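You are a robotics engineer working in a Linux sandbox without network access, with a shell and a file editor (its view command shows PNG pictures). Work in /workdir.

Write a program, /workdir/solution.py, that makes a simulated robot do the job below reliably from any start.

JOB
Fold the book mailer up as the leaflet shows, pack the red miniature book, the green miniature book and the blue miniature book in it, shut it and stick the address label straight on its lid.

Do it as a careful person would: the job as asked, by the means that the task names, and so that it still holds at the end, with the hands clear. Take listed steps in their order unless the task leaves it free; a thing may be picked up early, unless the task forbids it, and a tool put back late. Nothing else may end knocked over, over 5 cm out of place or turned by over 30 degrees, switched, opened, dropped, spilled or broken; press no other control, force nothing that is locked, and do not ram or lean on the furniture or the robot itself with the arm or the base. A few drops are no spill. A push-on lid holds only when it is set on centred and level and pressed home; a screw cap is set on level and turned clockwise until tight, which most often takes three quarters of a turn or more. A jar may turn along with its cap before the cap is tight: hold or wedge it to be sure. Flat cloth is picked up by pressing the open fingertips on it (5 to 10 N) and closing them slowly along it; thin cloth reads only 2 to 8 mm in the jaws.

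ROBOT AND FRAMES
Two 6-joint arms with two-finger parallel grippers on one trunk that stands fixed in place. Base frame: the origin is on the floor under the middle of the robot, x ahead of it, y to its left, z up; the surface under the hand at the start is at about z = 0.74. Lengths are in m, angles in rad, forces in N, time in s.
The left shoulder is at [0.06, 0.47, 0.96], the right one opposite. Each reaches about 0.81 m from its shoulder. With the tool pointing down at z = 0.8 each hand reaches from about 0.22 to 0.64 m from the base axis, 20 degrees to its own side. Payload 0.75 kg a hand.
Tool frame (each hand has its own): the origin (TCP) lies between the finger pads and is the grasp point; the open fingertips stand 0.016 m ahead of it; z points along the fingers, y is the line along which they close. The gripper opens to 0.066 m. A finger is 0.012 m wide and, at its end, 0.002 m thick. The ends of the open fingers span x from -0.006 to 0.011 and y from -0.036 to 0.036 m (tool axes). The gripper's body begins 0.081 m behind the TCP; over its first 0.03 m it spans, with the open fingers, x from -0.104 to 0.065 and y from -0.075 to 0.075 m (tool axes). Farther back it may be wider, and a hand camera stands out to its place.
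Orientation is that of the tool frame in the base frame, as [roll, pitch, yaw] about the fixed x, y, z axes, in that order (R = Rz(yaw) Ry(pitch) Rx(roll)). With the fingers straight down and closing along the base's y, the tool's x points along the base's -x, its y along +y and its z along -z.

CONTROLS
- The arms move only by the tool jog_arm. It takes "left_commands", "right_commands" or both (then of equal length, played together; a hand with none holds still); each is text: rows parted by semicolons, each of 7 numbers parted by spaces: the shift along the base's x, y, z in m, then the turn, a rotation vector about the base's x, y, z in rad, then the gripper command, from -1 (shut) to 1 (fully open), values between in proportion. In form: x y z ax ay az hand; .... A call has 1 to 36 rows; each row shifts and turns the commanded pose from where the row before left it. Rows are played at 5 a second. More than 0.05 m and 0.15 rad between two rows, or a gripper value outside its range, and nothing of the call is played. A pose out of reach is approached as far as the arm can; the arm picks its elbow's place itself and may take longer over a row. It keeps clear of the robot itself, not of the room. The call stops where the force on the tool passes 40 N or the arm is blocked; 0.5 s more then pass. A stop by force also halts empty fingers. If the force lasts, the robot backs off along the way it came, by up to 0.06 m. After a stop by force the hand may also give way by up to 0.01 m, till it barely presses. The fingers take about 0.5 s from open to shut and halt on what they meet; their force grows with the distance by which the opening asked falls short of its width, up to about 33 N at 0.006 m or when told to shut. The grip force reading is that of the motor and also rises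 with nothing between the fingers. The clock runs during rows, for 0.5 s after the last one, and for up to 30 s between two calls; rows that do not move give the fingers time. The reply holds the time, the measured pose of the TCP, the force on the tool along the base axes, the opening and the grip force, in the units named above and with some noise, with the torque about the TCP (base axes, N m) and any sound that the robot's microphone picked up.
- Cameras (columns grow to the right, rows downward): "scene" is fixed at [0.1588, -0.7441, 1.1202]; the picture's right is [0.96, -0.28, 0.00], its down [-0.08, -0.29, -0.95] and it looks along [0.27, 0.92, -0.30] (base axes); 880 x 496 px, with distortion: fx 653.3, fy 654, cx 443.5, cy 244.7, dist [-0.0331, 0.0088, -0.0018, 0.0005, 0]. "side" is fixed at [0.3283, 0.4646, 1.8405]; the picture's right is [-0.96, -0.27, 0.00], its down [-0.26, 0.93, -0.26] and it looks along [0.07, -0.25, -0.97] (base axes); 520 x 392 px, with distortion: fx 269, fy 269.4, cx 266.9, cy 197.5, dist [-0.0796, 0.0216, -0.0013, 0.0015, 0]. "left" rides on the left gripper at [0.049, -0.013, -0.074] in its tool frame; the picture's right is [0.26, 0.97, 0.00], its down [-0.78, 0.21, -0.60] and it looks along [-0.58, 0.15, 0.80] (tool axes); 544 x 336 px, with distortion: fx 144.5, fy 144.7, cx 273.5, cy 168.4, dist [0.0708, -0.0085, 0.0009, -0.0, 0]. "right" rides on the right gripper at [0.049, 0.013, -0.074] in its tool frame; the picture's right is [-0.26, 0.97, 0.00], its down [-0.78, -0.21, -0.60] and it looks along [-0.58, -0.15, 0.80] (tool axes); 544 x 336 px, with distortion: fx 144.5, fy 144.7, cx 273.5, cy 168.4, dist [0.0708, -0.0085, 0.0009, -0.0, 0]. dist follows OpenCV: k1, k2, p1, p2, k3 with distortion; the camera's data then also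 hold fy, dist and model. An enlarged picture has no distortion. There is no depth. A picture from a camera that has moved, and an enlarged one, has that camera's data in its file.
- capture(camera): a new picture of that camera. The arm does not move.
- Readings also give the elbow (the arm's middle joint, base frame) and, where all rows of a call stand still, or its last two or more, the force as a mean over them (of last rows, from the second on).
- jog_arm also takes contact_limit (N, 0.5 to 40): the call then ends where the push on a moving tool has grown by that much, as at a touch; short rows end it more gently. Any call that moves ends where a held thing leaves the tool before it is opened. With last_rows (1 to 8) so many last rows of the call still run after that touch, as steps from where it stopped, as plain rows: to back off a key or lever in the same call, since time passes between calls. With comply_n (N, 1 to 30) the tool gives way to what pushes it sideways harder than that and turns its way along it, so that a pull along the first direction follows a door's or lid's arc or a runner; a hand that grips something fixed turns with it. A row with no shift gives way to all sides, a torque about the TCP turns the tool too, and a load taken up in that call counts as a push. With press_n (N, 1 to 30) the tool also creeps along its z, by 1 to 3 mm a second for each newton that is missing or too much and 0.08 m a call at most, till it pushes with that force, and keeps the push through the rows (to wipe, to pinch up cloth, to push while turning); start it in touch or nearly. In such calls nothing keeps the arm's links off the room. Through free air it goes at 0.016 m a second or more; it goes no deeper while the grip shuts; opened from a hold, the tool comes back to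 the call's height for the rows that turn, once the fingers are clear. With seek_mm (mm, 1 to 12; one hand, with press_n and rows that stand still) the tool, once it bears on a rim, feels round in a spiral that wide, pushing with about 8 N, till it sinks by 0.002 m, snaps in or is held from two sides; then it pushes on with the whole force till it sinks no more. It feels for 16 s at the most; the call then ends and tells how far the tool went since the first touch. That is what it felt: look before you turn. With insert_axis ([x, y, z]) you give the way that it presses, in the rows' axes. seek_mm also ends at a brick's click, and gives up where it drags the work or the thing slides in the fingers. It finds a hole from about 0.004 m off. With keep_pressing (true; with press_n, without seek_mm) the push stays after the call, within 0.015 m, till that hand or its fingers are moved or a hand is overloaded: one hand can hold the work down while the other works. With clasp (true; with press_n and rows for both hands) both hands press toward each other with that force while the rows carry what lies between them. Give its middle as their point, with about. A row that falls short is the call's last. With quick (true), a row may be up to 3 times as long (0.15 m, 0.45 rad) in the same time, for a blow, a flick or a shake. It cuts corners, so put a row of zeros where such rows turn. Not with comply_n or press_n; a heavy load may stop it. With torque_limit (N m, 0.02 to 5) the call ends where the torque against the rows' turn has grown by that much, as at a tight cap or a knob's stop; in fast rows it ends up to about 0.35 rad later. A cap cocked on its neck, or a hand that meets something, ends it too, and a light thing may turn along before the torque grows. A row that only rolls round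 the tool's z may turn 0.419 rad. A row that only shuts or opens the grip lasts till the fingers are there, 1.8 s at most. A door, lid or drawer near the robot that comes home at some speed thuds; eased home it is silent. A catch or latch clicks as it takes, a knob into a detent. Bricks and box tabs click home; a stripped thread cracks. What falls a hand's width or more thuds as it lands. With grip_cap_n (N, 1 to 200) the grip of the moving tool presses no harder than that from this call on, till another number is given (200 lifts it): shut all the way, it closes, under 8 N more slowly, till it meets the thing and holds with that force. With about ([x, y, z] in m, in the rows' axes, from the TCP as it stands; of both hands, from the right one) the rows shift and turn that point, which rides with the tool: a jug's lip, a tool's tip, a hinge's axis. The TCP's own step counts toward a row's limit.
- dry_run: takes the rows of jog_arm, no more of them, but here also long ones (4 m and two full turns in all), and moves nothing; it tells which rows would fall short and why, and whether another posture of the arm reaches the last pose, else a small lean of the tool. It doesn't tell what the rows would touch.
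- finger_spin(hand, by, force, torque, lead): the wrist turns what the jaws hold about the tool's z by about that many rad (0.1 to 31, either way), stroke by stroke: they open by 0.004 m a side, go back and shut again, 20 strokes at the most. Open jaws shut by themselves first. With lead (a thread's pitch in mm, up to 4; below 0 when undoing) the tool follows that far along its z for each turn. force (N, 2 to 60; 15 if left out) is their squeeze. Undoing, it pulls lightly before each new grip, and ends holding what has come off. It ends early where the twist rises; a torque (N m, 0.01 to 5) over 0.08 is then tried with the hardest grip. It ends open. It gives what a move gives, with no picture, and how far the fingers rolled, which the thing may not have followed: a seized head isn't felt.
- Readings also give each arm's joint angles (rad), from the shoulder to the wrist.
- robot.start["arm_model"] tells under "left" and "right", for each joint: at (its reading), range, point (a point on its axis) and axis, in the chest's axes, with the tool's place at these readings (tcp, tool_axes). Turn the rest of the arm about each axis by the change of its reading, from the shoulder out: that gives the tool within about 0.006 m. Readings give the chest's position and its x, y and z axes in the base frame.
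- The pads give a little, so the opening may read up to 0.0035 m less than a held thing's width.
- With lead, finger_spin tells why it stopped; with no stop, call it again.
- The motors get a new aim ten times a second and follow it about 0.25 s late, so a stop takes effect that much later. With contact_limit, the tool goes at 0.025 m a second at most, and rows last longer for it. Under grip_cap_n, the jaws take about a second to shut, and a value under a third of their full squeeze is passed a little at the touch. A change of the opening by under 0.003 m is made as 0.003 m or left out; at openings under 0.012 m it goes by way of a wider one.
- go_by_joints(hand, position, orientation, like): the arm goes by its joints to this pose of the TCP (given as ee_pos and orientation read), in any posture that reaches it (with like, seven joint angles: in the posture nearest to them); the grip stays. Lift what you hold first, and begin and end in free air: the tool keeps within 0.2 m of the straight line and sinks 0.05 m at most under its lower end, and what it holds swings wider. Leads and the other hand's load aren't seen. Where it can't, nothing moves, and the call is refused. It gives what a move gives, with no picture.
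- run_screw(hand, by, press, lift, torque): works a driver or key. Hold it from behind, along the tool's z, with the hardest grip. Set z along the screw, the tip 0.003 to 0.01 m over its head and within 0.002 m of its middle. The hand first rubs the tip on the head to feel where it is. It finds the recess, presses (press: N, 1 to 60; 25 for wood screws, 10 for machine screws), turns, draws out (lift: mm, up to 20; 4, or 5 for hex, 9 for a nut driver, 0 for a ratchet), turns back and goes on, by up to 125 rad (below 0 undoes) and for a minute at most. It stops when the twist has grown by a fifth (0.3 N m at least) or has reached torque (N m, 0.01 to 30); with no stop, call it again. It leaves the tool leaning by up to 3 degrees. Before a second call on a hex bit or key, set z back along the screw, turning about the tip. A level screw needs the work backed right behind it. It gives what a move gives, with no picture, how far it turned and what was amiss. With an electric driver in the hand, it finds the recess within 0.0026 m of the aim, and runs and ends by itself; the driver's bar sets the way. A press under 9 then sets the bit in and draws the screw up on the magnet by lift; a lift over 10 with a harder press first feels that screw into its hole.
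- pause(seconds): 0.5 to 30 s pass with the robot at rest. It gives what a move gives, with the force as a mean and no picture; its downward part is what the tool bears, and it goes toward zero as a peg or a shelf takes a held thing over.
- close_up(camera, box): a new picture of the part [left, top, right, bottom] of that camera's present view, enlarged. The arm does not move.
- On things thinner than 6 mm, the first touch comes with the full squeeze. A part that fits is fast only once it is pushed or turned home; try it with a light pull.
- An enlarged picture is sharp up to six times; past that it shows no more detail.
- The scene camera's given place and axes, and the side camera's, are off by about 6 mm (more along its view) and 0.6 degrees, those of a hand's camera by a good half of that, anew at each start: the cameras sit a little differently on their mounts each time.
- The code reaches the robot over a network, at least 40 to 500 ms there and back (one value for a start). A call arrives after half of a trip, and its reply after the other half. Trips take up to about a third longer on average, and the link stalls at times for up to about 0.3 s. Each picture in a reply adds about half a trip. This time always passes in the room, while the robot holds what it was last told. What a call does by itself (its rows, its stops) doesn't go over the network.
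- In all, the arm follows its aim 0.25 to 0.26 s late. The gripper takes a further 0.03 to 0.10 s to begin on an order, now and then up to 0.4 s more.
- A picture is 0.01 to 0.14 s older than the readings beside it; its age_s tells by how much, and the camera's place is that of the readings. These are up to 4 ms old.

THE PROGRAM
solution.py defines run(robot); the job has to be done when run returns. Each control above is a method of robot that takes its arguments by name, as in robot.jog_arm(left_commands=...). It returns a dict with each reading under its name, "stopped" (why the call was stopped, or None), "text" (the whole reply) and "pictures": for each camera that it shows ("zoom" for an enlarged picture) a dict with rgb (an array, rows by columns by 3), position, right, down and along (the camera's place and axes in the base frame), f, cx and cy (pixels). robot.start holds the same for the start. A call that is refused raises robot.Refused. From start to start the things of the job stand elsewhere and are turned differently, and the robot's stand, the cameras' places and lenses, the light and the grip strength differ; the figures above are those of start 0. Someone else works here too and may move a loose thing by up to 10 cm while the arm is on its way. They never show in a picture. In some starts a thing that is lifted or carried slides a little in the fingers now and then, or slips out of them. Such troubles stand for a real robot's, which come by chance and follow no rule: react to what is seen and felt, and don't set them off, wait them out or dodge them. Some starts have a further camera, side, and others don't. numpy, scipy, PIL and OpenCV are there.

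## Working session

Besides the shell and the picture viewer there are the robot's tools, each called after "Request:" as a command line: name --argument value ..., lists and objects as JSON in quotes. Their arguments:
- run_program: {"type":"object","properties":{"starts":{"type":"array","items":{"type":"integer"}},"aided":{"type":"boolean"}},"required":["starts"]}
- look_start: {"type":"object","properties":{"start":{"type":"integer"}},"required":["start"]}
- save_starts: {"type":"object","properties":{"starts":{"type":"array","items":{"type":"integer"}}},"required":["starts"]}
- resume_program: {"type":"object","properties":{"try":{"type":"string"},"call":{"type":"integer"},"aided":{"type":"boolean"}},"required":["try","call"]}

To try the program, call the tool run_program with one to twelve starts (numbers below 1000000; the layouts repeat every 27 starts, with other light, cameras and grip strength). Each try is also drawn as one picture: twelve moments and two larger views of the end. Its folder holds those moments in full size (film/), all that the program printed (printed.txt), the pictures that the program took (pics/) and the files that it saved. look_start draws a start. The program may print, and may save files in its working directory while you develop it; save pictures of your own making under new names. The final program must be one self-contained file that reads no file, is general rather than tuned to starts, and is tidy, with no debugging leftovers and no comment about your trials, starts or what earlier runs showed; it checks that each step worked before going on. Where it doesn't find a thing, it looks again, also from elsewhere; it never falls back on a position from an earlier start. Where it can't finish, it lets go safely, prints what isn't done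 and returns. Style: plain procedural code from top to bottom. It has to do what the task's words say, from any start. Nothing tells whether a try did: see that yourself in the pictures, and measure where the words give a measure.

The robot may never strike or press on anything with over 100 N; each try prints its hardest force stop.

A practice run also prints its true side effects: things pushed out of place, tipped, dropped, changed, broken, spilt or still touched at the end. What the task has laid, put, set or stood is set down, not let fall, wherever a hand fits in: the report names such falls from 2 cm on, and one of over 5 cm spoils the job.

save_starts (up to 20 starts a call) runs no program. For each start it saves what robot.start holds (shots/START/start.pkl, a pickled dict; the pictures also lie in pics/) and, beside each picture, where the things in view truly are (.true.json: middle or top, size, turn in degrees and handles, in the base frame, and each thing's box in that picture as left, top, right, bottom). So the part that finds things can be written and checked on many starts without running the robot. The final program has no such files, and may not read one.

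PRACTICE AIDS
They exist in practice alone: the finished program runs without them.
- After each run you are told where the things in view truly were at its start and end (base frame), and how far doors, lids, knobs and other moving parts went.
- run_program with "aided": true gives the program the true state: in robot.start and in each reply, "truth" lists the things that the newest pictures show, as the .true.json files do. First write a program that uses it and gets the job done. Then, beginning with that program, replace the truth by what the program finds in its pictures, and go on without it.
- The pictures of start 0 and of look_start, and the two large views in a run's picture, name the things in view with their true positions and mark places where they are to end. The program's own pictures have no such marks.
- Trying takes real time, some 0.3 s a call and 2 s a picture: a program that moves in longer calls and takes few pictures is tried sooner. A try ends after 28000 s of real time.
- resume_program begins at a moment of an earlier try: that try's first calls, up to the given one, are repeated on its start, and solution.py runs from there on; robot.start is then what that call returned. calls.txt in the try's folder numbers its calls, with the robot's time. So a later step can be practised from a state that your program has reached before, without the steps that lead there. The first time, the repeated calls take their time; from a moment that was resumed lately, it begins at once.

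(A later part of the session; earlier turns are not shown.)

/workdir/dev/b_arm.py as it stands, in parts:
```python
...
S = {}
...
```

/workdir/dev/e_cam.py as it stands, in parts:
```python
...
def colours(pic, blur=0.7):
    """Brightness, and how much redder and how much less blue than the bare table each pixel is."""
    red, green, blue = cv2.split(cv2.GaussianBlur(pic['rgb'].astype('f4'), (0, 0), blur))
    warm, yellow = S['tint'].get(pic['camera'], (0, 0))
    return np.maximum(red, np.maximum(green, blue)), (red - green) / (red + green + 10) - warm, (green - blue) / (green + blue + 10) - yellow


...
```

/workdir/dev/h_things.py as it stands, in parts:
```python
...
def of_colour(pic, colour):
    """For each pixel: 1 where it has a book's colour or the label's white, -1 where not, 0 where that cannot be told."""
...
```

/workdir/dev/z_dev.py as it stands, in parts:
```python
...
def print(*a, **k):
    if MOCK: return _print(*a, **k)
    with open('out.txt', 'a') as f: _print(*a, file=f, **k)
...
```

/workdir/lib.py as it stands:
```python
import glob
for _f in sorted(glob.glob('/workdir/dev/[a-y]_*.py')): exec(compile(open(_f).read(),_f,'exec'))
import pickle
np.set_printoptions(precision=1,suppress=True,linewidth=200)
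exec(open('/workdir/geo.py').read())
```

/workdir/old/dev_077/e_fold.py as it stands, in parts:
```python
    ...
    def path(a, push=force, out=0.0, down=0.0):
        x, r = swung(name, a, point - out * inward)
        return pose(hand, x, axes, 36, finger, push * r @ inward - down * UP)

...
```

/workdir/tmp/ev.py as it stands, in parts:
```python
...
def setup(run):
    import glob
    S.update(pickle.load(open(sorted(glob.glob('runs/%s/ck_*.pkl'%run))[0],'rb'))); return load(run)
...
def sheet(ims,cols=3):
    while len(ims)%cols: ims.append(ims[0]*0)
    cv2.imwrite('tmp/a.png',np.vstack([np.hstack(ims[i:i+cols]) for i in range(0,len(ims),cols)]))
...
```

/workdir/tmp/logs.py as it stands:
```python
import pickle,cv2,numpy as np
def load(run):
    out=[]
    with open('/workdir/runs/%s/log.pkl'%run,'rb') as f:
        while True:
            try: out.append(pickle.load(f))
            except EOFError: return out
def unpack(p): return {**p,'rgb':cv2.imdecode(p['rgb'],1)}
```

Request:
run_program --starts '[0,1,3,7,9,2]' --aided true

```text
start 0: the program ran to its end; ended at 676 s after 378 calls; force stops 1, the hardest at 40 N; side effects: none; picture: runs/088_start0/film.png
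truly, at the start (base frame, m): book mailer middle [0.327, 0.038, 0.741], turned -117.0 degrees; miniature book middle [0.472, 0.386, 0.76], turned 3.0 degrees; book mailer inside top [0.33, 0.036, 0.743], turned -117.0 degrees; miniature book middle [0.462, 0.494, 0.76], turned 6.0 degrees; miniature book middle [0.452, 0.601, 0.76], turned 9.0 degrees; address label middle [0.397, -0.266, 0.815], turned -104.0 degrees; book mailer front wall middle [0.253, 0.075, 0.741], turned to 0.0 degrees (shut 90.0, open 0.0); book mailer right front ear middle [0.199, -0.035, 0.741], turned to -0.0 degrees (shut 90.0, open 0.0); book mailer right outer wall middle [0.266, -0.083, 0.741], turned to -0.0 degrees (shut 90.0, open 0.0); book mailer back wall middle [0.401, 0.001, 0.741], turned to -0.0 degrees (shut 90.0, open 0.0); book mailer right wall top middle [0.25, -0.114, 0.741], turned to -0.0 degrees (shut 90.0, open 0.0); book board middle [0.462, 0.494, 0.746], turned 6.0 degrees; book mailer right back ear middle [0.344, -0.108, 0.741], turned to 0.0 degrees (shut 90.0, open 0.0); book mailer left front ear middle [0.309, 0.184, 0.741], turned to -0.0 degrees (shut 90.0, open 0.0); book mailer left outer wall middle [0.387, 0.159, 0.741], turned to -0.0 degrees (shut 90.0, open 0.0); book mailer right inner wall middle [0.235, -0.144, 0.741], turned to -0.0 degrees (shut 90.0, open 0.0)
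truly, at the end (base frame, m): book mailer middle [0.327, -0.031, 0.741], turned -99.0 degrees; miniature book middle [0.472, 0.386, 0.76], turned 3.0 degrees; book mailer inside top [0.331, -0.031, 0.743], turned -99.0 degrees; miniature book middle [0.462, 0.494, 0.76], turned 6.0 degrees; miniature book middle [0.452, 0.601, 0.76], turned 9.0 degrees; address label middle [0.397, -0.266, 0.815], turned -104.0 degrees; book mailer right lid wing middle [0.36, -0.152, 0.854], turned to -0.0 degrees (shut 90.0, open 0.0); book mailer left lid wing middle [0.401, 0.073, 0.854], turned to -15.2 degrees (shut 90.0, open 0.0); book mailer right wall top middle [0.312, -0.13, 0.805], turned to 84.9 degrees (shut 90.0, open 0.0); book mailer left wall top middle [0.343, 0.068, 0.804], turned to 91.2 degrees (shut 90.0, open 0.0); book mailer right outer wall middle [0.311, -0.133, 0.773], turned to 89.6 degrees (shut 90.0, open 0.0); book mailer right front ear middle [0.283, -0.125, 0.771], turned to 89.5 degrees (shut 90.0, open 0.0); book mailer right inner wall middle [0.312, -0.126, 0.774], turned to 94.4 degrees (shut 90.0, open 0.0); book mailer right back ear middle [0.34, -0.134, 0.772], turned to 89.5 degrees (shut 90.0, open 0.0); book mailer left outer wall middle [0.343, 0.071, 0.773], turned to 89.6 degrees (shut 90.0, open 0.0); book mailer left front ear middle [0.314, 0.072, 0.771], turned to 89.5 degrees (shut 90.0, open 0.0)
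truly, parts that move: book mailer front wall turns from 90 (shut) to 0 (open) degrees: 0 at the start, 0 to 160.4 on the way, 90.2 at the end; book mailer right front ear turns from 90 (shut) to 0 (open) degrees: -0 at the start, -75.3 to 172 on the way, 89.5 at the end; book mailer right outer wall turns from 90 (shut) to 0 (open) degrees: -0 at the start, -0 to 90.5 on the way, 89.6 at the end; book mailer back wall turns from 90 (shut) to 0 (open) degrees: -0 at the start, -0 to 92 on the way, 90 at the end; book mailer right wall top turns from 90 (shut) to 0 (open) degrees: -0 at the start, -0.5 to 98.8 on the way, 84.9 at the end; book mailer right back ear turns from 90 (shut) to 0 (open) degrees: 0 at the start, -60.8 to 172 on the way, 89.5 at the end; book mailer left front ear turns from 90 (shut) to 0 (open) degrees: -0 at the start, -75.3 to 172 on the way, 89.5 at the end; book mailer left outer wall turns from 90 (shut) to 0 (open) degrees: -0 at the start, -0 to 90.5 on the way, 89.6 at the end
not done: could not roll the right wall in

start 1: the program ran to its end; ended at 1138 s after 570 calls; force stops 2, the hardest at 47 N; side effects: none; picture: runs/088_start1/film.png
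truly, at the start (base frame, m): book mailer middle [0.299, 0.062, 0.741], turned -113.0 degrees; miniature book middle [0.384, 0.587, 0.76], turned -166.0 degrees; book mailer inside top [0.302, 0.06, 0.743], turned -113.0 degrees; miniature book middle [0.415, 0.484, 0.76], turned -163.0 degrees; miniature book middle [0.446, 0.38, 0.76], turned -160.0 degrees; address label middle [0.336, -0.321, 0.815], turned -54.0 degrees; book mailer right outer wall middle [0.246, -0.062, 0.741], turned to -0.0 degrees (shut 90.0, open 0.0); book mailer back wall middle [0.375, 0.03, 0.741], turned to -0.0 degrees (shut 90.0, open 0.0); book mailer front wall middle [0.222, 0.094, 0.741], turned to 0.0 degrees (shut 90.0, open 0.0); book mailer right back ear middle [0.326, -0.083, 0.741], turned to 0.0 degrees (shut 90.0, open 0.0); book mailer right front ear middle [0.176, -0.019, 0.741], turned to -0.0 degrees (shut 90.0, open 0.0); book mailer right wall top middle [0.233, -0.095, 0.741], turned to -0.0 degrees (shut 90.0, open 0.0); book mailer right inner wall middle [0.22, -0.126, 0.741], turned to -0.0 degrees (shut 90.0, open 0.0); book mailer lid middle [0.45, -0.002, 0.741], turned to -0.0 degrees (shut 90.0, open 0.0); book mailer right lid wing middle [0.405, -0.108, 0.741], turned to 0.0 degrees (shut 90.0, open 0.0); book mailer left outer wall middle [0.351, 0.186, 0.741], turned to -0.0 degrees (shut 90.0, open 0.0)
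truly, at the end (base frame, m): book mailer middle [0.4, 0.122, 0.741], turned -68.0 degrees; miniature book middle [0.411, 0.079, 0.751], turned 111.0 degrees; book mailer inside top [0.404, 0.123, 0.743], turned -68.0 degrees; miniature book middle [0.374, 0.183, 0.751], turned 112.0 degrees; miniature book middle [0.386, 0.129, 0.751], turned 112.0 degrees; address label middle [0.336, -0.321, 0.815], turned -54.0 degrees; book mailer left lid wing middle [0.366, 0.207, 0.825], turned to 90.4 degrees (shut 90.0, open 0.0); book mailer left wall top middle [0.363, 0.215, 0.805], turned to 89.8 degrees (shut 90.0, open 0.0); book mailer right lid wing middle [0.433, 0.04, 0.825], turned to 100.8 degrees (shut 90.0, open 0.0); book mailer left outer wall middle [0.362, 0.218, 0.773], turned to 89.6 degrees (shut 90.0, open 0.0); book mailer right wall top middle [0.437, 0.029, 0.804], turned to 94.7 degrees (shut 90.0, open 0.0); book mailer left front ear middle [0.336, 0.204, 0.772], turned to 89.4 degrees (shut 90.0, open 0.0); book mailer left inner wall middle [0.364, 0.211, 0.774], turned to 89.5 degrees (shut 90.0, open 0.0); book mailer left back ear middle [0.389, 0.225, 0.771], turned to 89.5 degrees (shut 90.0, open 0.0); book mailer tuck flap middle [0.358, 0.105, 0.868], turned to 63.6 degrees (shut 90.0, open 0.0); book mailer right outer wall middle [0.438, 0.026, 0.773], turned to 89.6 degrees (shut 90.0, open 0.0)
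truly, parts that move: book mailer right outer wall turns from 90 (shut) to 0 (open) degrees: -0 at the start, -0 to 90.5 on the way, 89.6 at the end; book mailer back wall turns from 90 (shut) to 0 (open) degrees: -0 at the start, -0 to 91.1 on the way, 90.6 at the end; book mailer front wall turns from 90 (shut) to 0 (open) degrees: 0 at the start, 0 to 155.8 on the way, 89.5 at the end; book mailer right back ear turns from 90 (shut) to 0 (open) degrees: 0 at the start, -37.4 to 172 on the way, 89.5 at the end; book mailer right front ear turns from 90 (shut) to 0 (open) degrees: -0 at the start, -60.4 to 172 on the way, 89.5 at the end; book mailer right wall top turns from 90 (shut) to 0 (open) degrees: -0 at the start, -0.4 to 98.7 on the way, 94.7 at the end; book mailer right inner wall turns from 90 (shut) to 0 (open) degrees: -0 at the start, -0 to 111.2 on the way, 84.6 at the end; book mailer lid turns from 90 (shut) to 0 (open) degrees: -0 at the start, -6 to 74 on the way, 43.3 at the end
not done: could not shut the lid

start 3: the program ran to its end; ended at 1122 s after 610 calls; force stops 0; side effects: none; picture: runs/088_start3/film.png
truly, at the start (base frame, m): book mailer middle [0.316, 0.017, 0.741], turned -103.0 degrees; miniature book middle [0.381, 0.541, 0.76], turned -170.0 degrees; book mailer inside top [0.32, 0.016, 0.743], turned -103.0 degrees; miniature book middle [0.406, 0.436, 0.76], turned -167.0 degrees; miniature book middle [0.43, 0.331, 0.76], turned -164.0 degrees; address label middle [0.35, -0.328, 0.815], turned -105.0 degrees; book board middle [0.406, 0.436, 0.746], turned -167.0 degrees; book mailer front wall middle [0.236, 0.035, 0.741], turned to 0.0 degrees (shut 90.0, open 0.0); book mailer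 right outer wall middle [0.287, -0.114, 0.741], turned to -0.0 degrees (shut 90.0, open 0.0); book mailer back wall middle [0.398, -0.001, 0.741], turned to -0.0 degrees (shut 90.0, open 0.0); book mailer right front ear middle [0.21, -0.084, 0.741], turned to -0.0 degrees (shut 90.0, open 0.0); book mailer right back ear middle [0.369, -0.12, 0.741], turned to 0.0 degrees (shut 90.0, open 0.0); book mailer right wall top middle [0.279, -0.148, 0.741], turned to -0.0 degrees (shut 90.0, open 0.0); book mailer left front ear middle [0.264, 0.155, 0.741], turned to -0.0 degrees (shut 90.0, open 0.0); book mailer left outer wall middle [0.346, 0.149, 0.741], turned to -0.0 degrees (shut 90.0, open 0.0); book mailer right inner wall middle [0.272, -0.182, 0.741], turned to -0.0 degrees (shut 90.0, open 0.0)
truly, at the end (base frame, m): book mailer middle [0.38, 0.003, 0.741], turned -46.0 degrees; miniature book middle [0.418, -0.035, 0.751], turned 135.0 degrees; book mailer inside top [0.383, 0.006, 0.743], turned -46.0 degrees; miniature book middle [0.335, 0.051, 0.751], turned 132.0 degrees; miniature book middle [0.369, 0.004, 0.751], turned 135.0 degrees; address label middle [0.35, -0.328, 0.815], turned -105.0 degrees; book mailer left wall top middle [0.31, 0.074, 0.805], turned to 87.1 degrees (shut 90.0, open 0.0); book mailer right wall top middle [0.45, -0.069, 0.804], turned to 91.6 degrees (shut 90.0, open 0.0); book mailer left lid wing middle [0.312, 0.066, 0.805], turned to 88.9 degrees (shut 90.0, open 0.0); book mailer right lid wing middle [0.44, -0.065, 0.805], turned to 93.4 degrees (shut 90.0, open 0.0); book mailer left outer wall middle [0.308, 0.077, 0.773], turned to 89.5 degrees (shut 90.0, open 0.0); book mailer left inner wall middle [0.313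, 0.072, 0.774], turned to 92.3 degrees (shut 90.0, open 0.0); book mailer right outer wall middle [0.452, -0.071, 0.773], turned to 89.6 degrees (shut 90.0, open 0.0); book mailer right front ear middle [0.428, -0.09, 0.773], turned to 89.4 degrees (shut 90.0, open 0.0); book mailer left front ear middle [0.251, 0.03, 0.77], turned to -64.8 degrees (shut 90.0, open 0.0); book mailer right inner wall middle [0.447, -0.066, 0.774], turned to 87.7 degrees (shut 90.0, open 0.0)
truly, parts that move: book mailer front wall turns from 90 (shut) to 0 (open) degrees: 0 at the start, 0 to 160.6 on the way, 86.8 at the end; book mailer right outer wall turns from 90 (shut) to 0 (open) degrees: -0 at the start, -0.3 to 90.5 on the way, 89.6 at the end; book mailer back wall turns from 90 (shut) to 0 (open) degrees: -0 at the start, -0 to 91.5 on the way, 90.7 at the end; book mailer right front ear turns from 90 (shut) to 0 (open) degrees: -0 at the start, -76.3 to 172 on the way, 89.4 at the end; book mailer right back ear turns from 90 (shut) to 0 (open) degrees: 0 at the start, -57.7 to 172 on the way, 89.5 at the end; book mailer right wall top turns from 90 (shut) to 0 (open) degrees: -0 at the start, -0 to 98.9 on the way, 91.6 at the end; book mailer left front ear turns from 90 (shut) to 0 (open) degrees: -0 at the start, -76.3 to -0 on the way, -64.8 at the end; book mailer left outer wall turns from 90 (shut) to 0 (open) degrees: -0 at the start, -0 to 90 on the way, 89.5 at the end
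not done: could not shut the lid

start 7: the program ran to its end; ended at 921 s after 528 calls; force stops 0; side effects: none; picture: runs/088_start7/film.png
truly, at the start (base frame, m): book mailer middle [0.335, 0.048, 0.741], turned -74.0 degrees; miniature book middle [0.496, 0.317, 0.76], turned -25.0 degrees; book mailer inside top [0.339, 0.05, 0.743], turned -74.0 degrees; miniature book middle [0.536, 0.417, 0.76], turned -22.0 degrees; miniature book middle [0.576, 0.517, 0.76], turned -19.0 degrees; address label middle [0.381, -0.276, 0.815], turned -99.0 degrees; book board middle [0.536, 0.417, 0.746], turned -22.0 degrees; book mailer front wall middle [0.256, 0.025, 0.741], turned to 0.0 degrees (shut 90.0, open 0.0); book mailer right front ear middle [0.291, -0.092, 0.741], turned to -0.0 degrees (shut 90.0, open 0.0); book mailer right outer wall middle [0.373, -0.081, 0.741], turned to -0.0 degrees (shut 90.0, open 0.0); book mailer left lid wing middle [0.461, 0.205, 0.741], turned to 0.0 degrees (shut 90.0, open 0.0); book mailer right wall top middle [0.383, -0.115, 0.741], turned to -0.0 degrees (shut 90.0, open 0.0); book mailer left back ear middle [0.38, 0.189, 0.741], turned to 0.0 degrees (shut 90.0, open 0.0); book mailer back wall middle [0.415, 0.072, 0.741], turned to -0.0 degrees (shut 90.0, open 0.0); book mailer right back ear middle [0.448, -0.047, 0.741], turned to 0.0 degrees (shut 90.0, open 0.0); book mailer right inner wall middle [0.392, -0.147, 0.741], turned to -0.0 degrees (shut 90.0, open 0.0)
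truly, at the end (base frame, m): book mailer middle [0.363, 0.107, 0.741], turned -90.0 degrees; miniature book middle [0.365, 0.048, 0.751], turned 91.0 degrees; book mailer inside top [0.367, 0.107, 0.743], turned -90.0 degrees; miniature book middle [0.364, 0.165, 0.751], turned 91.0 degrees; miniature book middle [0.576, 0.517, 0.76], turned -19.0 degrees; address label middle [0.381, -0.276, 0.815], turned -99.0 degrees; book mailer left lid wing middle [0.421, 0.221, 0.854], turned to -16.8 degrees (shut 90.0, open 0.0); book mailer right lid wing middle [0.391, 0.014, 0.854], turned to 86.4 degrees (shut 90.0, open 0.0); book mailer left wall top middle [0.363, 0.208, 0.804], turned to 92.3 degrees (shut 90.0, open 0.0); book mailer right wall top middle [0.362, 0.007, 0.805], turned to 85.8 degrees (shut 90.0, open 0.0); book mailer left outer wall middle [0.363, 0.211, 0.773], turned to 89.6 degrees (shut 90.0, open 0.0); book mailer right outer wall middle [0.362, 0.004, 0.773], turned to 89.6 degrees (shut 90.0, open 0.0); book mailer left front ear middle [0.334, 0.208, 0.772], turned to 89.4 degrees (shut 90.0, open 0.0); book mailer left inner wall middle [0.363, 0.204, 0.774], turned to 87.0 degrees (shut 90.0, open 0.0); book mailer right front ear middle [0.333, 0.007, 0.772], turned to 89.7 degrees (shut 90.0, open 0.0); book mailer right inner wall middle [0.362, 0.011, 0.774], turned to 93.5 degrees (shut 90.0, open 0.0)
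truly, parts that move: book mailer front wall turns from 90 (shut) to 0 (open) degrees: 0 at the start, 0 to 160.8 on the way, 89.5 at the end; book mailer right front ear turns from 90 (shut) to 0 (open) degrees: -0 at the start, -76.7 to 172 on the way, 89.7 at the end; book mailer right outer wall turns from 90 (shut) to 0 (open) degrees: -0 at the start, -0.3 to 90.7 on the way, 89.6 at the end; book mailer left lid wing turns from 90 (shut) to 0 (open) degrees: 0 at the start, -44.6 to 24.2 on the way, -16.8 at the end; book mailer right wall top turns from 90 (shut) to 0 (open) degrees: -0 at the start, -0.4 to 99.1 on the way, 85.8 at the end; book mailer left back ear turns from 90 (shut) to 0 (open) degrees: 0 at the start, -54.4 to 172 on the way, 89.4 at the end; book mailer back wall turns from 90 (shut) to 0 (open) degrees: -0 at the start, -0 to 91.1 on the way, 89.5 at the end; book mailer right back ear turns from 90 (shut) to 0 (open) degrees: 0 at the start, -54.4 to 172 on the way, 89.5 at the end
not done: could not pack the green book

start 9: the program ran to its end; ended at 1118 s after 558 calls; force stops 1, the hardest at 48 N; side effects: parcel right roll is still touched; picture: runs/088_start9/film.png
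truly, at the start (base frame, m): book mailer middle [0.35, 0.075, 0.741], turned -122.0 degrees; miniature book middle [0.506, 0.329, 0.76], turned -40.0 degrees; book mailer inside top [0.353, 0.073, 0.743], turned -122.0 degrees; miniature book middle [0.571, 0.415, 0.76], turned -37.0 degrees; miniature book middle [0.636, 0.501, 0.76], turned -34.0 degrees; address label middle [0.397, -0.253, 0.815], turned -104.0 degrees; book mailer right outer wall middle [0.278, -0.038, 0.741], turned to -0.0 degrees (shut 90.0, open 0.0); book mailer right wall top middle [0.259, -0.068, 0.741], turned to -0.0 degrees (shut 90.0, open 0.0); book mailer right front ear middle [0.215, 0.016, 0.741], turned to -0.0 degrees (shut 90.0, open 0.0); book mailer right back ear middle [0.353, -0.072, 0.741], turned to 0.0 degrees (shut 90.0, open 0.0); book mailer right inner wall middle [0.241, -0.097, 0.741], turned to -0.0 degrees (shut 90.0, open 0.0); book mailer front wall middle [0.28, 0.12, 0.741], turned to 0.0 degrees (shut 90.0, open 0.0); book mailer back wall middle [0.42, 0.031, 0.741], turned to -0.0 degrees (shut 90.0, open 0.0); book mailer right lid wing middle [0.427, -0.11, 0.741], turned to 0.0 degrees (shut 90.0, open 0.0); book mailer lid middle [0.489, -0.013, 0.741], turned to -0.0 degrees (shut 90.0, open 0.0); book mailer left inner wall middle [0.459, 0.247, 0.741], turned to -0.0 degrees (shut 90.0, open 0.0)
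truly, at the end (base frame, m): book mailer middle [0.25, -0.329, 0.855], turned -73.0 degrees; miniature book middle [0.245, -0.353, 0.893], turned 108.0 degrees; miniature book middle [0.232, -0.304, 0.797], turned 109.0 degrees; miniature book middle [0.238, -0.332, 0.843], turned -72.0 degrees; address label middle [0.397, -0.253, 0.815], turned -104.0 degrees; book mailer right wall top middle [0.198, -0.367, 0.955], turned to 61.8 degrees (shut 90.0, open 0.0); book mailer right outer wall middle [0.231, -0.369, 0.954], turned to 90.5 degrees (shut 90.0, open 0.0); book mailer right inner wall middle [0.224, -0.362, 0.94], turned to 99.4 degrees (shut 90.0, open 0.0); book mailer right front ear middle [0.229, -0.394, 0.937], turned to 95.6 degrees (shut 90.0, open 0.0); book mailer lid middle [0.189, -0.327, 0.864], turned to 90.3 degrees (shut 90.0, open 0.0); book mailer tuck flap middle [0.214, -0.373, 0.841], turned to 89.3 degrees (shut 90.0, open 0.0); book mailer front wall middle [0.215, -0.376, 0.84], turned to 89.3 degrees (shut 90.0, open 0.0); book mailer back wall middle [0.223, -0.282, 0.879], turned to 90.9 degrees (shut 90.0, open 0.0); book mailer left lid wing middle [0.2, -0.291, 0.776], turned to 87.9 degrees (shut 90.0, open 0.0); book mailer left wall top middle [0.176, -0.289, 0.773], turned to 94.5 degrees (shut 90.0, open 0.0); book mailer left inner wall middle [0.207, -0.291, 0.771], turned to 85.9 degrees (shut 90.0, open 0.0)
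truly, parts that move: book mailer right outer wall turns from 90 (shut) to 0 (open) degrees: -0 at the start, -0 to 90.5 on the way, 90.5 at the end; book mailer right wall top turns from 90 (shut) to 0 (open) degrees: -0 at the start, -0.4 to 99 on the way, 61.8 at the end; book mailer right front ear turns from 90 (shut) to 0 (open) degrees: -0 at the start, -74 to 172 on the way, 95.6 at the end; book mailer right back ear turns from 90 (shut) to 0 (open) degrees: 0 at the start, -52.1 to 172 on the way, 89.5 at the end; book mailer right inner wall turns from 90 (shut) to 0 (open) degrees: -0 at the start, -0 to 110.8 on the way, 99.4 at the end; book mailer front wall turns from 90 (shut) to 0 (open) degrees: 0 at the start, 0 to 159.9 on the way, 89.3 at the end; book mailer back wall turns from 90 (shut) to 0 (open) degrees: -0 at the start, -0 to 91.1 on the way, 90.9 at the end; book mailer right lid wing turns from 90 (shut) to 0 (open) degrees: 0 at the start, 0 to 172 on the way, 108.8 at the end
not done: the mailer does not look as expected

start 2: the program ran to its end; ended at 857 s after 451 calls; force stops 1, the hardest at 40 N; side effects: none; picture: runs/088_start2/film.png
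truly, at the start (base frame, m): book mailer middle [0.378, 0.107, 0.741], turned -117.0 degrees; miniature book middle [0.508, 0.493, 0.76], turned -131.0 degrees; book mailer inside top [0.382, 0.105, 0.743], turned -117.0 degrees; miniature book middle [0.594, 0.427, 0.76], turned -128.0 degrees; miniature book middle [0.679, 0.361, 0.76], turned -125.0 degrees; address label middle [0.358, -0.295, 0.815], turned -88.0 degrees; book mailer right outer wall middle [0.316, -0.013, 0.741], turned to -0.0 degrees (shut 90.0, open 0.0); book mailer right wall top middle [0.3, -0.044, 0.741], turned to -0.0 degrees (shut 90.0, open 0.0); book mailer right front ear middle [0.25, 0.036, 0.741], turned to -0.0 degrees (shut 90.0, open 0.0); book mailer right inner wall middle [0.285, -0.074, 0.741], turned to -0.0 degrees (shut 90.0, open 0.0); book mailer right back ear middle [0.395, -0.039, 0.741], turned to 0.0 degrees (shut 90.0, open 0.0); book mailer front wall middle [0.305, 0.145, 0.741], turned to 0.0 degrees (shut 90.0, open 0.0); book mailer left inner wall middle [0.472, 0.288, 0.741], turned to -0.0 degrees (shut 90.0, open 0.0); book mailer back wall middle [0.452, 0.069, 0.741], turned to -0.0 degrees (shut 90.0, open 0.0); book mailer left wall top middle [0.456, 0.258, 0.741], turned to -0.0 degrees (shut 90.0, open 0.0); book mailer right lid wing middle [0.471, -0.071, 0.741], turned to 0.0 degrees (shut 90.0, open 0.0)
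truly, at the end (base frame, m): book mailer middle [0.362, 0.094, 0.741], turned -89.0 degrees; miniature book middle [0.37, 0.035, 0.751], turned 93.0 degrees; book mailer inside top [0.366, 0.094, 0.743], turned -89.0 degrees; miniature book middle [0.372, 0.152, 0.751], turned -91.0 degrees; miniature book middle [0.679, 0.361, 0.76], turned -125.0 degrees; address label middle [0.358, -0.295, 0.815], turned -88.0 degrees; book mailer left lid wing middle [0.41, 0.209, 0.854], turned to 6.9 degrees (shut 90.0, open 0.0); book mailer right lid wing middle [0.423, -0.02, 0.854], turned to -18.8 degrees (shut 90.0, open 0.0); book mailer right wall top middle [0.364, -0.007, 0.804], turned to 94.6 degrees (shut 90.0, open 0.0); book mailer left wall top middle [0.361, 0.194, 0.805], turned to 88.5 degrees (shut 90.0, open 0.0); book mailer tuck flap middle [0.415, 0.094, 0.932], turned to 0.1 degrees (shut 90.0, open 0.0); book mailer right outer wall middle [0.364, -0.01, 0.773], turned to 89.6 degrees (shut 90.0, open 0.0); book mailer left outer wall middle [0.361, 0.197, 0.773], turned to 89.6 degrees (shut 90.0, open 0.0); book mailer right front ear middle [0.334, -0.007, 0.772], turned to 89.5 degrees (shut 90.0, open 0.0); book mailer right inner wall middle [0.363, -0.003, 0.773], turned to 84.7 degrees (shut 90.0, open 0.0); book mailer left front ear middle [0.332, 0.193, 0.772], turned to 89.4 degrees (shut 90.0, open 0.0)
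truly, parts that move: book mailer right outer wall turns from 90 (shut) to 0 (open) degrees: -0 at the start, -0 to 90.5 on the way, 89.6 at the end; book mailer right wall top turns from 90 (shut) to 0 (open) degrees: -0 at the start, -0 to 98.8 on the way, 94.6 at the end; book mailer right front ear turns from 90 (shut) to 0 (open) degrees: -0 at the start, -77.5 to 172 on the way, 89.5 at the end; book mailer right inner wall turns from 90 (shut) to 0 (open) degrees: -0 at the start, -0 to 110.6 on the way, 84.7 at the end; book mailer right back ear turns from 90 (shut) to 0 (open) degrees: 0 at the start, -48.5 to 172 on the way, 89.5 at the end; book mailer front wall turns from 90 (shut) to 0 (open) degrees: 0 at the start, 0 to 161 on the way, 89.6 at the end; book mailer left inner wall turns from 90 (shut) to 0 (open) degrees: -0 at the start, -0 to 110.7 on the way, 90.9 at the end; book mailer back wall turns from 90 (shut) to 0 (open) degrees: -0 at the start, -0 to 91.4 on the way, 90.1 at the end
not done: could not pack the green book
```

```bash
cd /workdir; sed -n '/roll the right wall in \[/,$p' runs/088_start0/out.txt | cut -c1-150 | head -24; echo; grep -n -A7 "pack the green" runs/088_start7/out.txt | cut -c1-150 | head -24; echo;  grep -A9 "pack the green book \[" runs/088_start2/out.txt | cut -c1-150
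```

```text
>> roll the right wall in [284, 507s] 389,154,-87 B88 F93 LW-16 RBE98 RFE102 RO46 RT27
   plan roll_stances right 19 [360. 110. -90.]
    ~ 288 roll_flap/bring m[-1,-1,1] n158 s0.68 tilt-1 | e[-1,-1,1] 
   plan roll_stances right 19 None
    ~ 291 roll_flap/c m[0,1,0] n113 s0.78  | e[0,0,0] 
   squeezed 9.5
   TEXT 300 ['heard: click']
   STOP 302 roll_flap:1658 stopped in row 2 (right hand): t {'right': 8} ('r', [102, -20, 2], [-5.4, -8.4, 1.3], [60, 55, 59, -1, 68, -121])
trying to roll the right wall in: stopped in row 2 (right hand): the force on the tool passed its limit at 40 N (the readings are from after the stop)
    ~ 314 look_afresh m[2,1,0] n338 s0.67 tilt-0 B90 F102 RO89 RT90 RI90 RBE80 RFE96 | e[0,-2,0] RFE=90(+7)
>> roll the right wall in #2 [314, 558s] 360,109,-90 B90 F102 LW-16 RBE80 RFE96 RI90 RO89 RT90
   plan roll_stances right 14 [ 340.  -30. -100.]
    ~ 320 ing/carry/steady_front/c m[0,0,0] n199 s0.70  | e[0,-1,0] F=90(+12)
    ~ 326 roll_flap/bring m[1,1,-1] n223 s0.77 tilt-1 | e[0,1,-1] 
   plan roll_stances right 13 None
    ~ 329 roll_flap/c m[0,0,0] n147 s0.82  | e[0,1,-1] RFE=90(+6)
trying to roll the right wall in: the right hand cannot reach [ 0.3 -0.2  0.8]
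    ~ 338 look_afresh m[1,-2,0] n468 s0.76 tilt0 B88 F91 RO92 RT90 RI90 RBE81 RFE83 | e[1,-1,0] RBE=90(-8) RFE=90(-7)
>> roll the right wall in #3 [338, 604s] 339,-32,-100 B88 F91 LW-16 RBE81 RFE83 RI90 RO92 RT90
   plan roll_stances right 13 None
    ~ 344 roll_flap/steady_front/c m[-1,-2,1] n274 s0.86  | e[1,-3,1] 
    ~ 349 roll_flap/c m[0,-1,0] n177 s0.83  | e[0,0,0] RFE=90(-7)
trying to roll the right wall in: the right hand cannot reach [ 0.3 -0.2  0.8]
    ~ 358 look_afresh m[1,-1,0] n446 s0.74 tilt0 B87 F91 RO92 RT90 RI90 RBE81 RFE83 | e[1,-1,0] RBE=90(-8) RFE=90(-7)

81:>> pack the green book [357, 628s] 363,110,-90 B87 F91 LW-15 RW13 T4
82-   plan pack_stances left 24 None
83-   grip 53.1
84-   grip 53.1
85-    ~ 373 pack_book/lay_book m[0,1,0] n135 s0.64  | e[-1,2,0] 
86-    ~ 383 pack_book/look_in m[0,-1,0] n126 s0.58  | e[-1,1,0] RW=86(-73)
87-   book green [-30.3  16.2   7.4] [[59, 3, 10, 1], [-30, 1, 10, -1]]
88-    ~ 391 pack_book/look_in m[0,-1,0] n137 s0.61  | e[-1,0,0] RW=86(-72)
89:trying to pack the green book: the green book is not in the mailer
90-    ~ 398 look_afresh m[0,-3,0] n308 s0.63 tilt-0 L2 T-2 LW-25 RW85 | e[-1,-3,0] LW=-17(-8)
91:>> pack the green book #2 [398, 699s] 359,110,-90 B88 F89 LW-25 RW85
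92-   plan pack_stances left 21 None
93:trying to pack the green book: the green book cannot be made out
94-    ~ 444 look_afresh m[0,1,0] n267 s0.57 tilt-0 L1 T2 LW-18 RW88 | e[-1,-2,0] 
95:>> pack the green book #3 [444, 779s] 360,110,-90 B88 F89 LW-18 RW88
96-   plan pack_stances left 22 None
97:trying to pack the green book: the green book cannot be made out
98-    ~ 486 look_afresh m[0,0,0] n309 s0.61 tilt-0 L2 T-0 LW-20 RW85 | e[0,-2,0] 
99:>> pack the green book #4 [486, 850s] 360,110,-90 B89 F89 LW-20 RW85
100-   plan pack_stances left 21 None
101:trying to pack the green book: the green book cannot be made out
102-    ~ 528 look_afresh m[0,0,0] n302 s0.62 tilt-0 L1 T-1 LW-24 RW85 | e[0,-2,0] LW=-17(-7)
103:not done: could not pack the green book 360,110,-90 B90 F89 LW-24 RW85
104-cpu 94

>> pack the green book [360, 669s] 368,95,-90 B89 F89 LW8 RW-19
   plan pack_stances left 29 None
   grip 53.1
   grip 53.1
    ~ 375 pack_book/lay_book m[0,1,0] n110 s0.56  | e[-3,5,-1] 
    ~ 385 pack_book/look_in m[0,0,0] n98 s0.47  | e[-3,5,-1] 
   book green [-27.8   5.9  -0.9] [[58, 7, 10, 2], [-30, 8, 10, -1]]
    ~ 394 pack_book/look_in m[0,0,0] n107 s0.52  | e[-3,5,-1] 
   book green [-57.1  29.9  67.1] [[59, 7, 10, 2], [-58, 10, 10, -2]]
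trying to pack the green book: the green book is not in the mailer
```

```bash
cd /workdir && grep -n "RW=\|^>>" runs/088_start7/out.txt | cut -c1-140 | head -22; cat > tmp/bk.py <<'E'
import sys; sys.argv,A=sys.argv[:1],sys.argv[1:]
__name__='x'; exec(open('/workdir/tmp/ev.py').read())
ims=[]
for run in A:
    L=setup(run); F=[e for e in L if e['kind']=='find' and e['colour']=='green' and len(e['pics'])==1][1:3]
    for e in F:
        S.update(box=e['box'],folds=e['folds'],load=e['load'],things=e['things']); pic=unpack(e['pics'][0])
        im=np.clip(pic['rgb'][...,::-1].astype(float)**.7*5.5,0,255).astype('u1'); l=of_colour(pic,'green')
        ims+=[im[40:240,120:420],cv2.cvtColor((l*127+128).astype('u1'),8)[40:240,120:420]]
        b,w,y=colours(pic); m=(w<-.05)&(b>10); m[:60]=m[220:]=0; m[:,:150]=m[:,400:]=0
        print(run,S['tint']['left'],np.percentile(b[m],[10,50,90]),np.percentile(w[m],[10,50,90]).round(2).tolist(),np.percentile(y[m],[10,50,90]).round(2).tolist())
sheet(ims,4)
E
python3 tmp/bk.py 088_start7 088_start2 088_start1
```

```text
2:>> raise the back wall [33, 48s] 335,50,-74 
14:>> raise the front wall [89, 132s] 324,52,-83 B33 RW12
24:>> fold the left back ear in [163, 261s] 421,36,-71 B76 F83 LBE-26 LFE-40 LW-13 L-4 RBE-24 RFE-40 RW10
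31:>> fold the left front ear in [188, 313s] 341,29,-105 B91 F91 LBE97 LFE-38 LW-13 RBE-24 RFE-40 RW8
35:>> raise the left wall [200, 337s] 343,28,-107 B88 F90 LBE98 LFE102 LW-13 RBE-24 RFE-40 RW8
41:>> roll the left wall in [215, 366s] 346,34,-91 B86 F91 LBE98 LFE101 LO47 LT26 LW-13 RBE-24 RFE-40 RW7
47:>> fold the right back ear in [241, 413s] 343,36,-90 B87 F93 LW-15 RBE-23 RFE-38 RW9
54:>> fold the right front ear in [264, 461s] 384,151,-89 B89 F93 LW-15 RBE92 RFE-38 RW11
58:>> raise the right wall [274, 484s] 388,154,-88 B89 F93 LW-15 RBE93 RFE101 RW11
62:>> roll the right wall in [285, 507s] 400,167,-86 B89 F92 LW-15 RBE93 RFE101 RO43 RT26 RW11
66:    ~ 292 roll_flap/c m[1,-1,1] n72 s0.82  | e[-1,0,0] RW=85(-74)
69:    ~ 315 roll_flap m[1,0,0] n259 s0.57 RO87 RT90 RI90 B88 F89 | e[-1,-1,0] RW=86(-75)
70:>> pack the red book [315, 561s] 361,111,-90 B88 F89 LW-15 RW12
74:    ~ 330 pack_book/lay_book m[-1,1,0] n137 s0.67  | e[-2,0,0] RW=86(-74)
75:    ~ 340 pack_book/look_in m[1,1,0] n144 s0.63  | e[-1,0,0] RW=86(-74)
77:    ~ 348 pack_book/look_in m[0,0,0] n135 s0.60  | e[-1,0,0] RW=86(-74)
79:    ~ 356 pack_book/look_in m[0,1,0] n129 s0.57  | e[-1,1,0] RW=86(-73)
81:>> pack the green book [357, 628s] 363,110,-90 B87 F91 LW-15 RW13 T4
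86:    ~ 383 pack_book/look_in m[0,-1,0] n126 s0.58  | e[-1,1,0] RW=86(-73)
88:    ~ 391 pack_book/look_in m[0,-1,0] n137 s0.61  | e[-1,0,0] RW=86(-72)
91:>> pack the green book #2 [398, 699s] 359,110,-90 B88 F89 LW-25 RW85
95:>> pack the green book #3 [444, 779s] 360,110,-90 B88 F89 LW-18 RW88
088_start7 [-0.   0.1] [18.3 33.4 54.1] [-0.28, -0.24, -0.06] [-0.03, 0.11, 0.15]
088_start7 [-0.   0.1] [18.1 32.7 57. ] [-0.27, -0.23, -0.06] [-0.03, 0.11, 0.14]
088_start2 [-0.   0.1] [26.  52.4 67.5] [-0.27, -0.26, -0.18] [0.1, 0.11, 0.13]
088_start2 [-0.   0.1] [18.4 39.2 58.5] [-0.27, -0.25, -0.16] [0.09, 0.11, 0.13]
088_start1 [0.  0.1] [36.7 64.4 82.1] [-0.25, -0.24, -0.13] [0.1, 0.11, 0.13]
088_start1 [0.  0.1] [26.8 62.9 91.2] [-0.24, -0.22, -0.14] [0.09, 0.1, 0.12]
```

View /workdir/tmp/a.png

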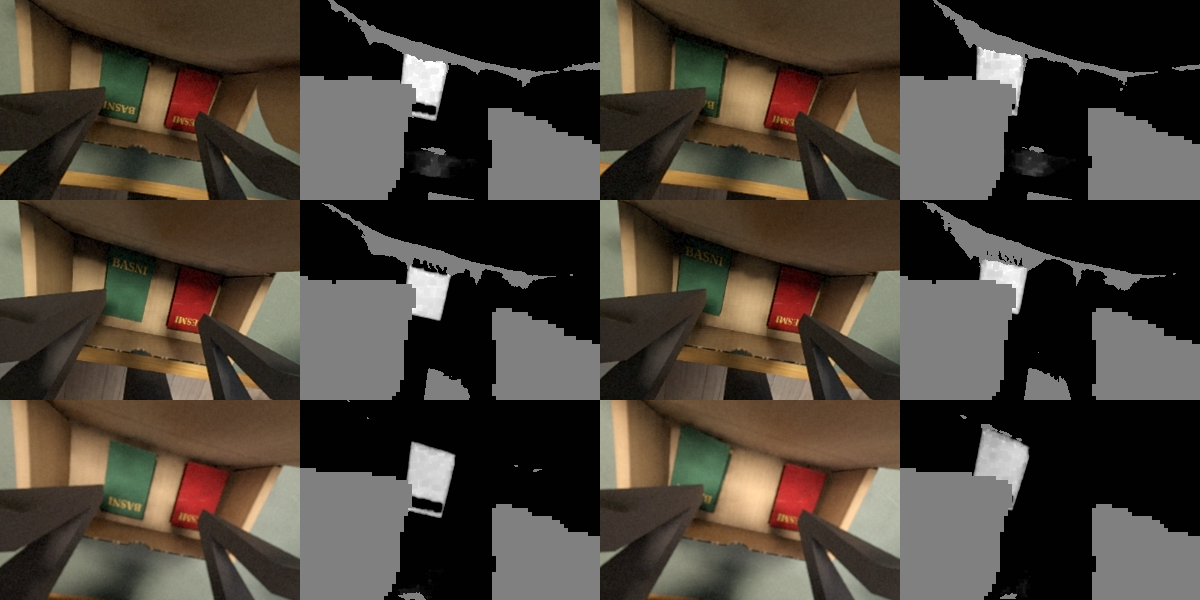

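```bash
cd /workdir && grep -A8 "left back ear in \[" runs/088_start3/out.txt | cut -c1-140; for s in 1 9; do echo "== $s"; sed -n '/fold the right wing in \[/,$p' runs/088_start$s/out.txt | grep -v plan | cut -c1-150 | head -22; done
```

```text
>> fold the left back ear in [146, 248s] 400,15,-98 B82 F83 LBE-29 LFE87 LW8 RBE-25 RFE-40 RW-14
   plan ear_stances left 22 [380.  -0. -90.]
    ~ 152 ing/carry/steady_front/c m[1,0,0] n225 s0.72  | e[0,0,0] 
    ~ 159 fold_ear/bring m[2,1,1] n237 s0.82 tilt0 | e[0,0,0] 
   plan ear_stances left 24 None
    ~ 165 fold_ear/pinch_flap/c m[1,0,0] n93 s0.82  | e[1,0,0] 
    ~ 171 fold_ear m[-1,0,1] n209 s0.68 LBE97 B92 | e[0,1,0] 
>> raise the left wall [171, 301s] 380,-2,-88 B92 F90 LBE97 LFE87 LW11 RBE-26 RFE-40 RW-14
   plan raise_stances left 28 None
== 1
>> fold the right wing in [435, 849s] 358,109,-89 B88 F89 LW97
    ~ 440 fold_wing/steady_front/c m[0,0,0] n224 s0.85  | e[1,-1,0] RFE=90(-6)
    ~ 448 fold_wing/pinch_flap/c m[1,1,2] n70 s0.88  | e[2,0,1] RFE=90(-6)
    ~ 457 fold_wing m[-1,0,-1] n384 s0.72 RW101 L3 | e[1,-1,0] RFE=90(-7)
>> shut the lid [457, 900s] 359,108,-89 B88 F88 LW97 RW101
    ~ 463 close_lid/set_wing/c m[0,0,0] n277 s0.74  | e[1,0,0] RFE=90(-7)
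    ~ 474 close_lid/press_wall/c m[-1,0,0] n235 s0.64  | e[0,-1,0] RFE=90(-6)
   on wall [97.6 -5.2 64.8]
    ~ 485 close_lid/crease_tuck/c m[0,1,0] n124 s0.70  | e[0,0,0] RFE=90(-6) RT=95(-9)
    ~ 491 close_lid/crease_tuck m[0,0,0] n206 s0.59 T72 L-2 | e[0,0,0] T=52(+20) RFE=90(-7) RT=95(-10)
    ~ 497 close_lid/set_wing/c m[0,0,0] n169 s0.72  | e[0,0,0] RFE=90(-7) RT=95(-10)
    ~ 508 close_lid/shut_lid/c m[-1,0,0] n185 s0.74 L-1 | e[0,0,0] T=52(+20) RFE=90(-6) RT=95(-10)
   STOP 513 shut_lid:1966 stopped in row 4 (left hand): th {'left': 4} ('l', [11, -23, 76], [2.7, -4.2, 0.4], [61, 21, 112, -38, 35, 2])
trying to shut the lid: stopped in row 4 (left hand): the force on the tool passed its limit at 47 N (the readings are from after the stop); the comma
    ~ 525 look_afresh m[88,-32,-2] n234 s0.82 tilt1 L35 T55 LW81 RW103 | e[5,-2,0] RT=95(-10)
>> shut the lid #2 [525, 1031s] 330,20,-92 B90 F90 LW81 L35 RW103 T55
   tight route right -2.547072448090368 [ 43.2 -14.8]
    ~ 532 ing/carry/steady_front/c m[-7,17,7] n126 s0.47  | e[2,-3,-1] L=69(-32) T=61(-6) RT=95(-10)
trying to shut the lid: the mailer has been moved
    ~ 538 look_afresh m[-2,9,4] n415 s0.89 tilt1 L44 T63 LW87 RW99 | e[1,-1,0] RFE=90(-7) RT=95(-10)
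>> shut the lid #3 [538, 1069s] 356,29,-81 B91 F90 LW87 L44 RW99 T63
    ~ 544 ing/carry/steady_front/c m[-37,35,4] n180 s0.71  | e[1,8,0] L=62(-10) RFE=90(-7) RT=95(-10)
== 9
>> fold the right wing in [444, 823s] 359,103,-90 B87 F89 LW90 L5
    ~ 449 fold_wing/steady_front/c m[0,0,0] n215 s0.86  | e[1,0,0] LT=95(-7) RT=94(-9)
    ~ 457 fold_wing/pinch_flap/c m[2,2,1] n112 s0.93  | e[2,0,1] LI=85(+7) RT=94(-9)
   tight route left -0.2787256061912227 [ 16.4 114.1]
    ~ 466 fold_wing m[-2,0,-1] n342 s0.63 RW99 L4 | e[0,-1,0] LT=95(-8) LI=85(+7) RT=94(-9)
>> shut the lid [466, 871s] 361,103,-91 B88 F88 LW90 RW99
    ~ 472 close_lid/set_wing/c m[0,1,0] n250 s0.63  | e[0,0,0] RT=94(-10)
    ~ 481 close_lid/press_wall/c m[-1,0,1] n249 s0.60  | e[0,0,0] RT=94(-11)
   on wall [97.3 -5.2 64.8]
    ~ 492 close_lid/crease_tuck/c m[0,1,0] n180 s0.83  | e[0,1,0] RT=94(-11)
    ~ 498 close_lid/crease_tuck m[0,0,-1] n173 s0.64 T55 L2 | e[0,0,-1] RT=95(-12)
    ~ 504 close_lid/set_wing/c m[0,1,0] n191 s0.84  | e[0,1,0] LT=95(-11) LI=85(+8) RT=95(-12)
    ~ 515 close_lid/shut_lid/c m[0,0,0] n178 s0.75 L1 | e[-1,1,0] RT=95(-12)
   misfit 136
    ~ 532 close_lid m[220,-47,81] n19 s0.16 L-7 T46 | e[19,-6,5] tilt=45(-45) L=91(-99) T=88(-42) RT=95(-12)
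trying to shut the lid: the mailer does not look as expected
   misfit 137
    ~ 534 look_afresh m[186,-73,52] n19 s0.17 tilt15 L-1 T-20 LW90 RW61 | e[-15,21,-24] tilt=45(-30) L=91(-92) T=88(-108) RT=95(-12) RW=89(-28)
   misfit 167
    ~ 542 look_afresh m[-36,56,-66] n96 s0.26 tilt30 L30 T-0 LW89 RW97 | e[30,117,-155] tilt=52(-21) L=91(-62) T=88(-88) RW=89(+8)
   misfit 147
    ~ 550 look_afresh m[-34,1,24] n34 s0.11 tilt27 L21 T-16 LW-36 RW-24 | e[-43,22,-24] tilt=50(-23) L=91(-70) T=89(-105) LW=89(-125) RW=89(-113)
```

```bash
cd /workdir && sed -n 515,531p runs/088_start9/calls.txt | cut -c1-110; ls runs/088_start9/film runs/088_start9/pics | grep -E "^(5[123]|[a-z0-9]{1,2}_|[a-z])" | head -40 | tr '\n' ' '; python3 - <<'E'
import sys; sys.path.insert(0,'tmp')
from logs import *
ims=[]
for run,calls in (('088_start9',(515,532)),('088_start1',(508,525))):
    for e in load(run):
        if e['kind']=='locate' and e['call'] in calls: ims+=[cv2.resize(np.clip(unpack(p)['rgb'][...,::-1].astype(float)**.7*5.5,0,255).astype('u1'),(435,269)) for p in e['pics']]
cv2.imwrite('tmp/a.png',np.vstack([np.hstack(ims[:4]),np.hstack(ims[4:8])]))
E
```

```text
515 960.2 s capture
516 963.8 s jog_arm
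517 965.5 s jog_arm
518 968.0 s jog_arm
519 968.9 s jog_arm
520 970.1 s jog_arm
521 972.6 s jog_arm
522 973.7 s jog_arm
523 975.5 s jog_arm
524 978.0 s jog_arm
525 980.2 s jog_arm
526 982.3 s jog_arm
527 983.3 s go_by_joints
528 986.2 s jog_arm
529 987.1 s go_by_joints
530 991.0 s jog_arm
531 991.2 s close_up
runs/088_start9/film: 00_0s.png 01_39s.png 02_76s.png 03_112s.png 04_170s.png 05_245s.png 06_360s.png 07_510s.png 08_723s.png 09_850s.png 10_1000s.png 11_1118s.png runs/088_start9/pics: 515_zoom.json 515_zoom.png 516_zoom.json 516_zoom.png 521_zoom.json 521_zoom.png 522_zoom.json 522_zoom.png 531_zoom.json 531_zoom.png 532_right.json 532_right.png 
```

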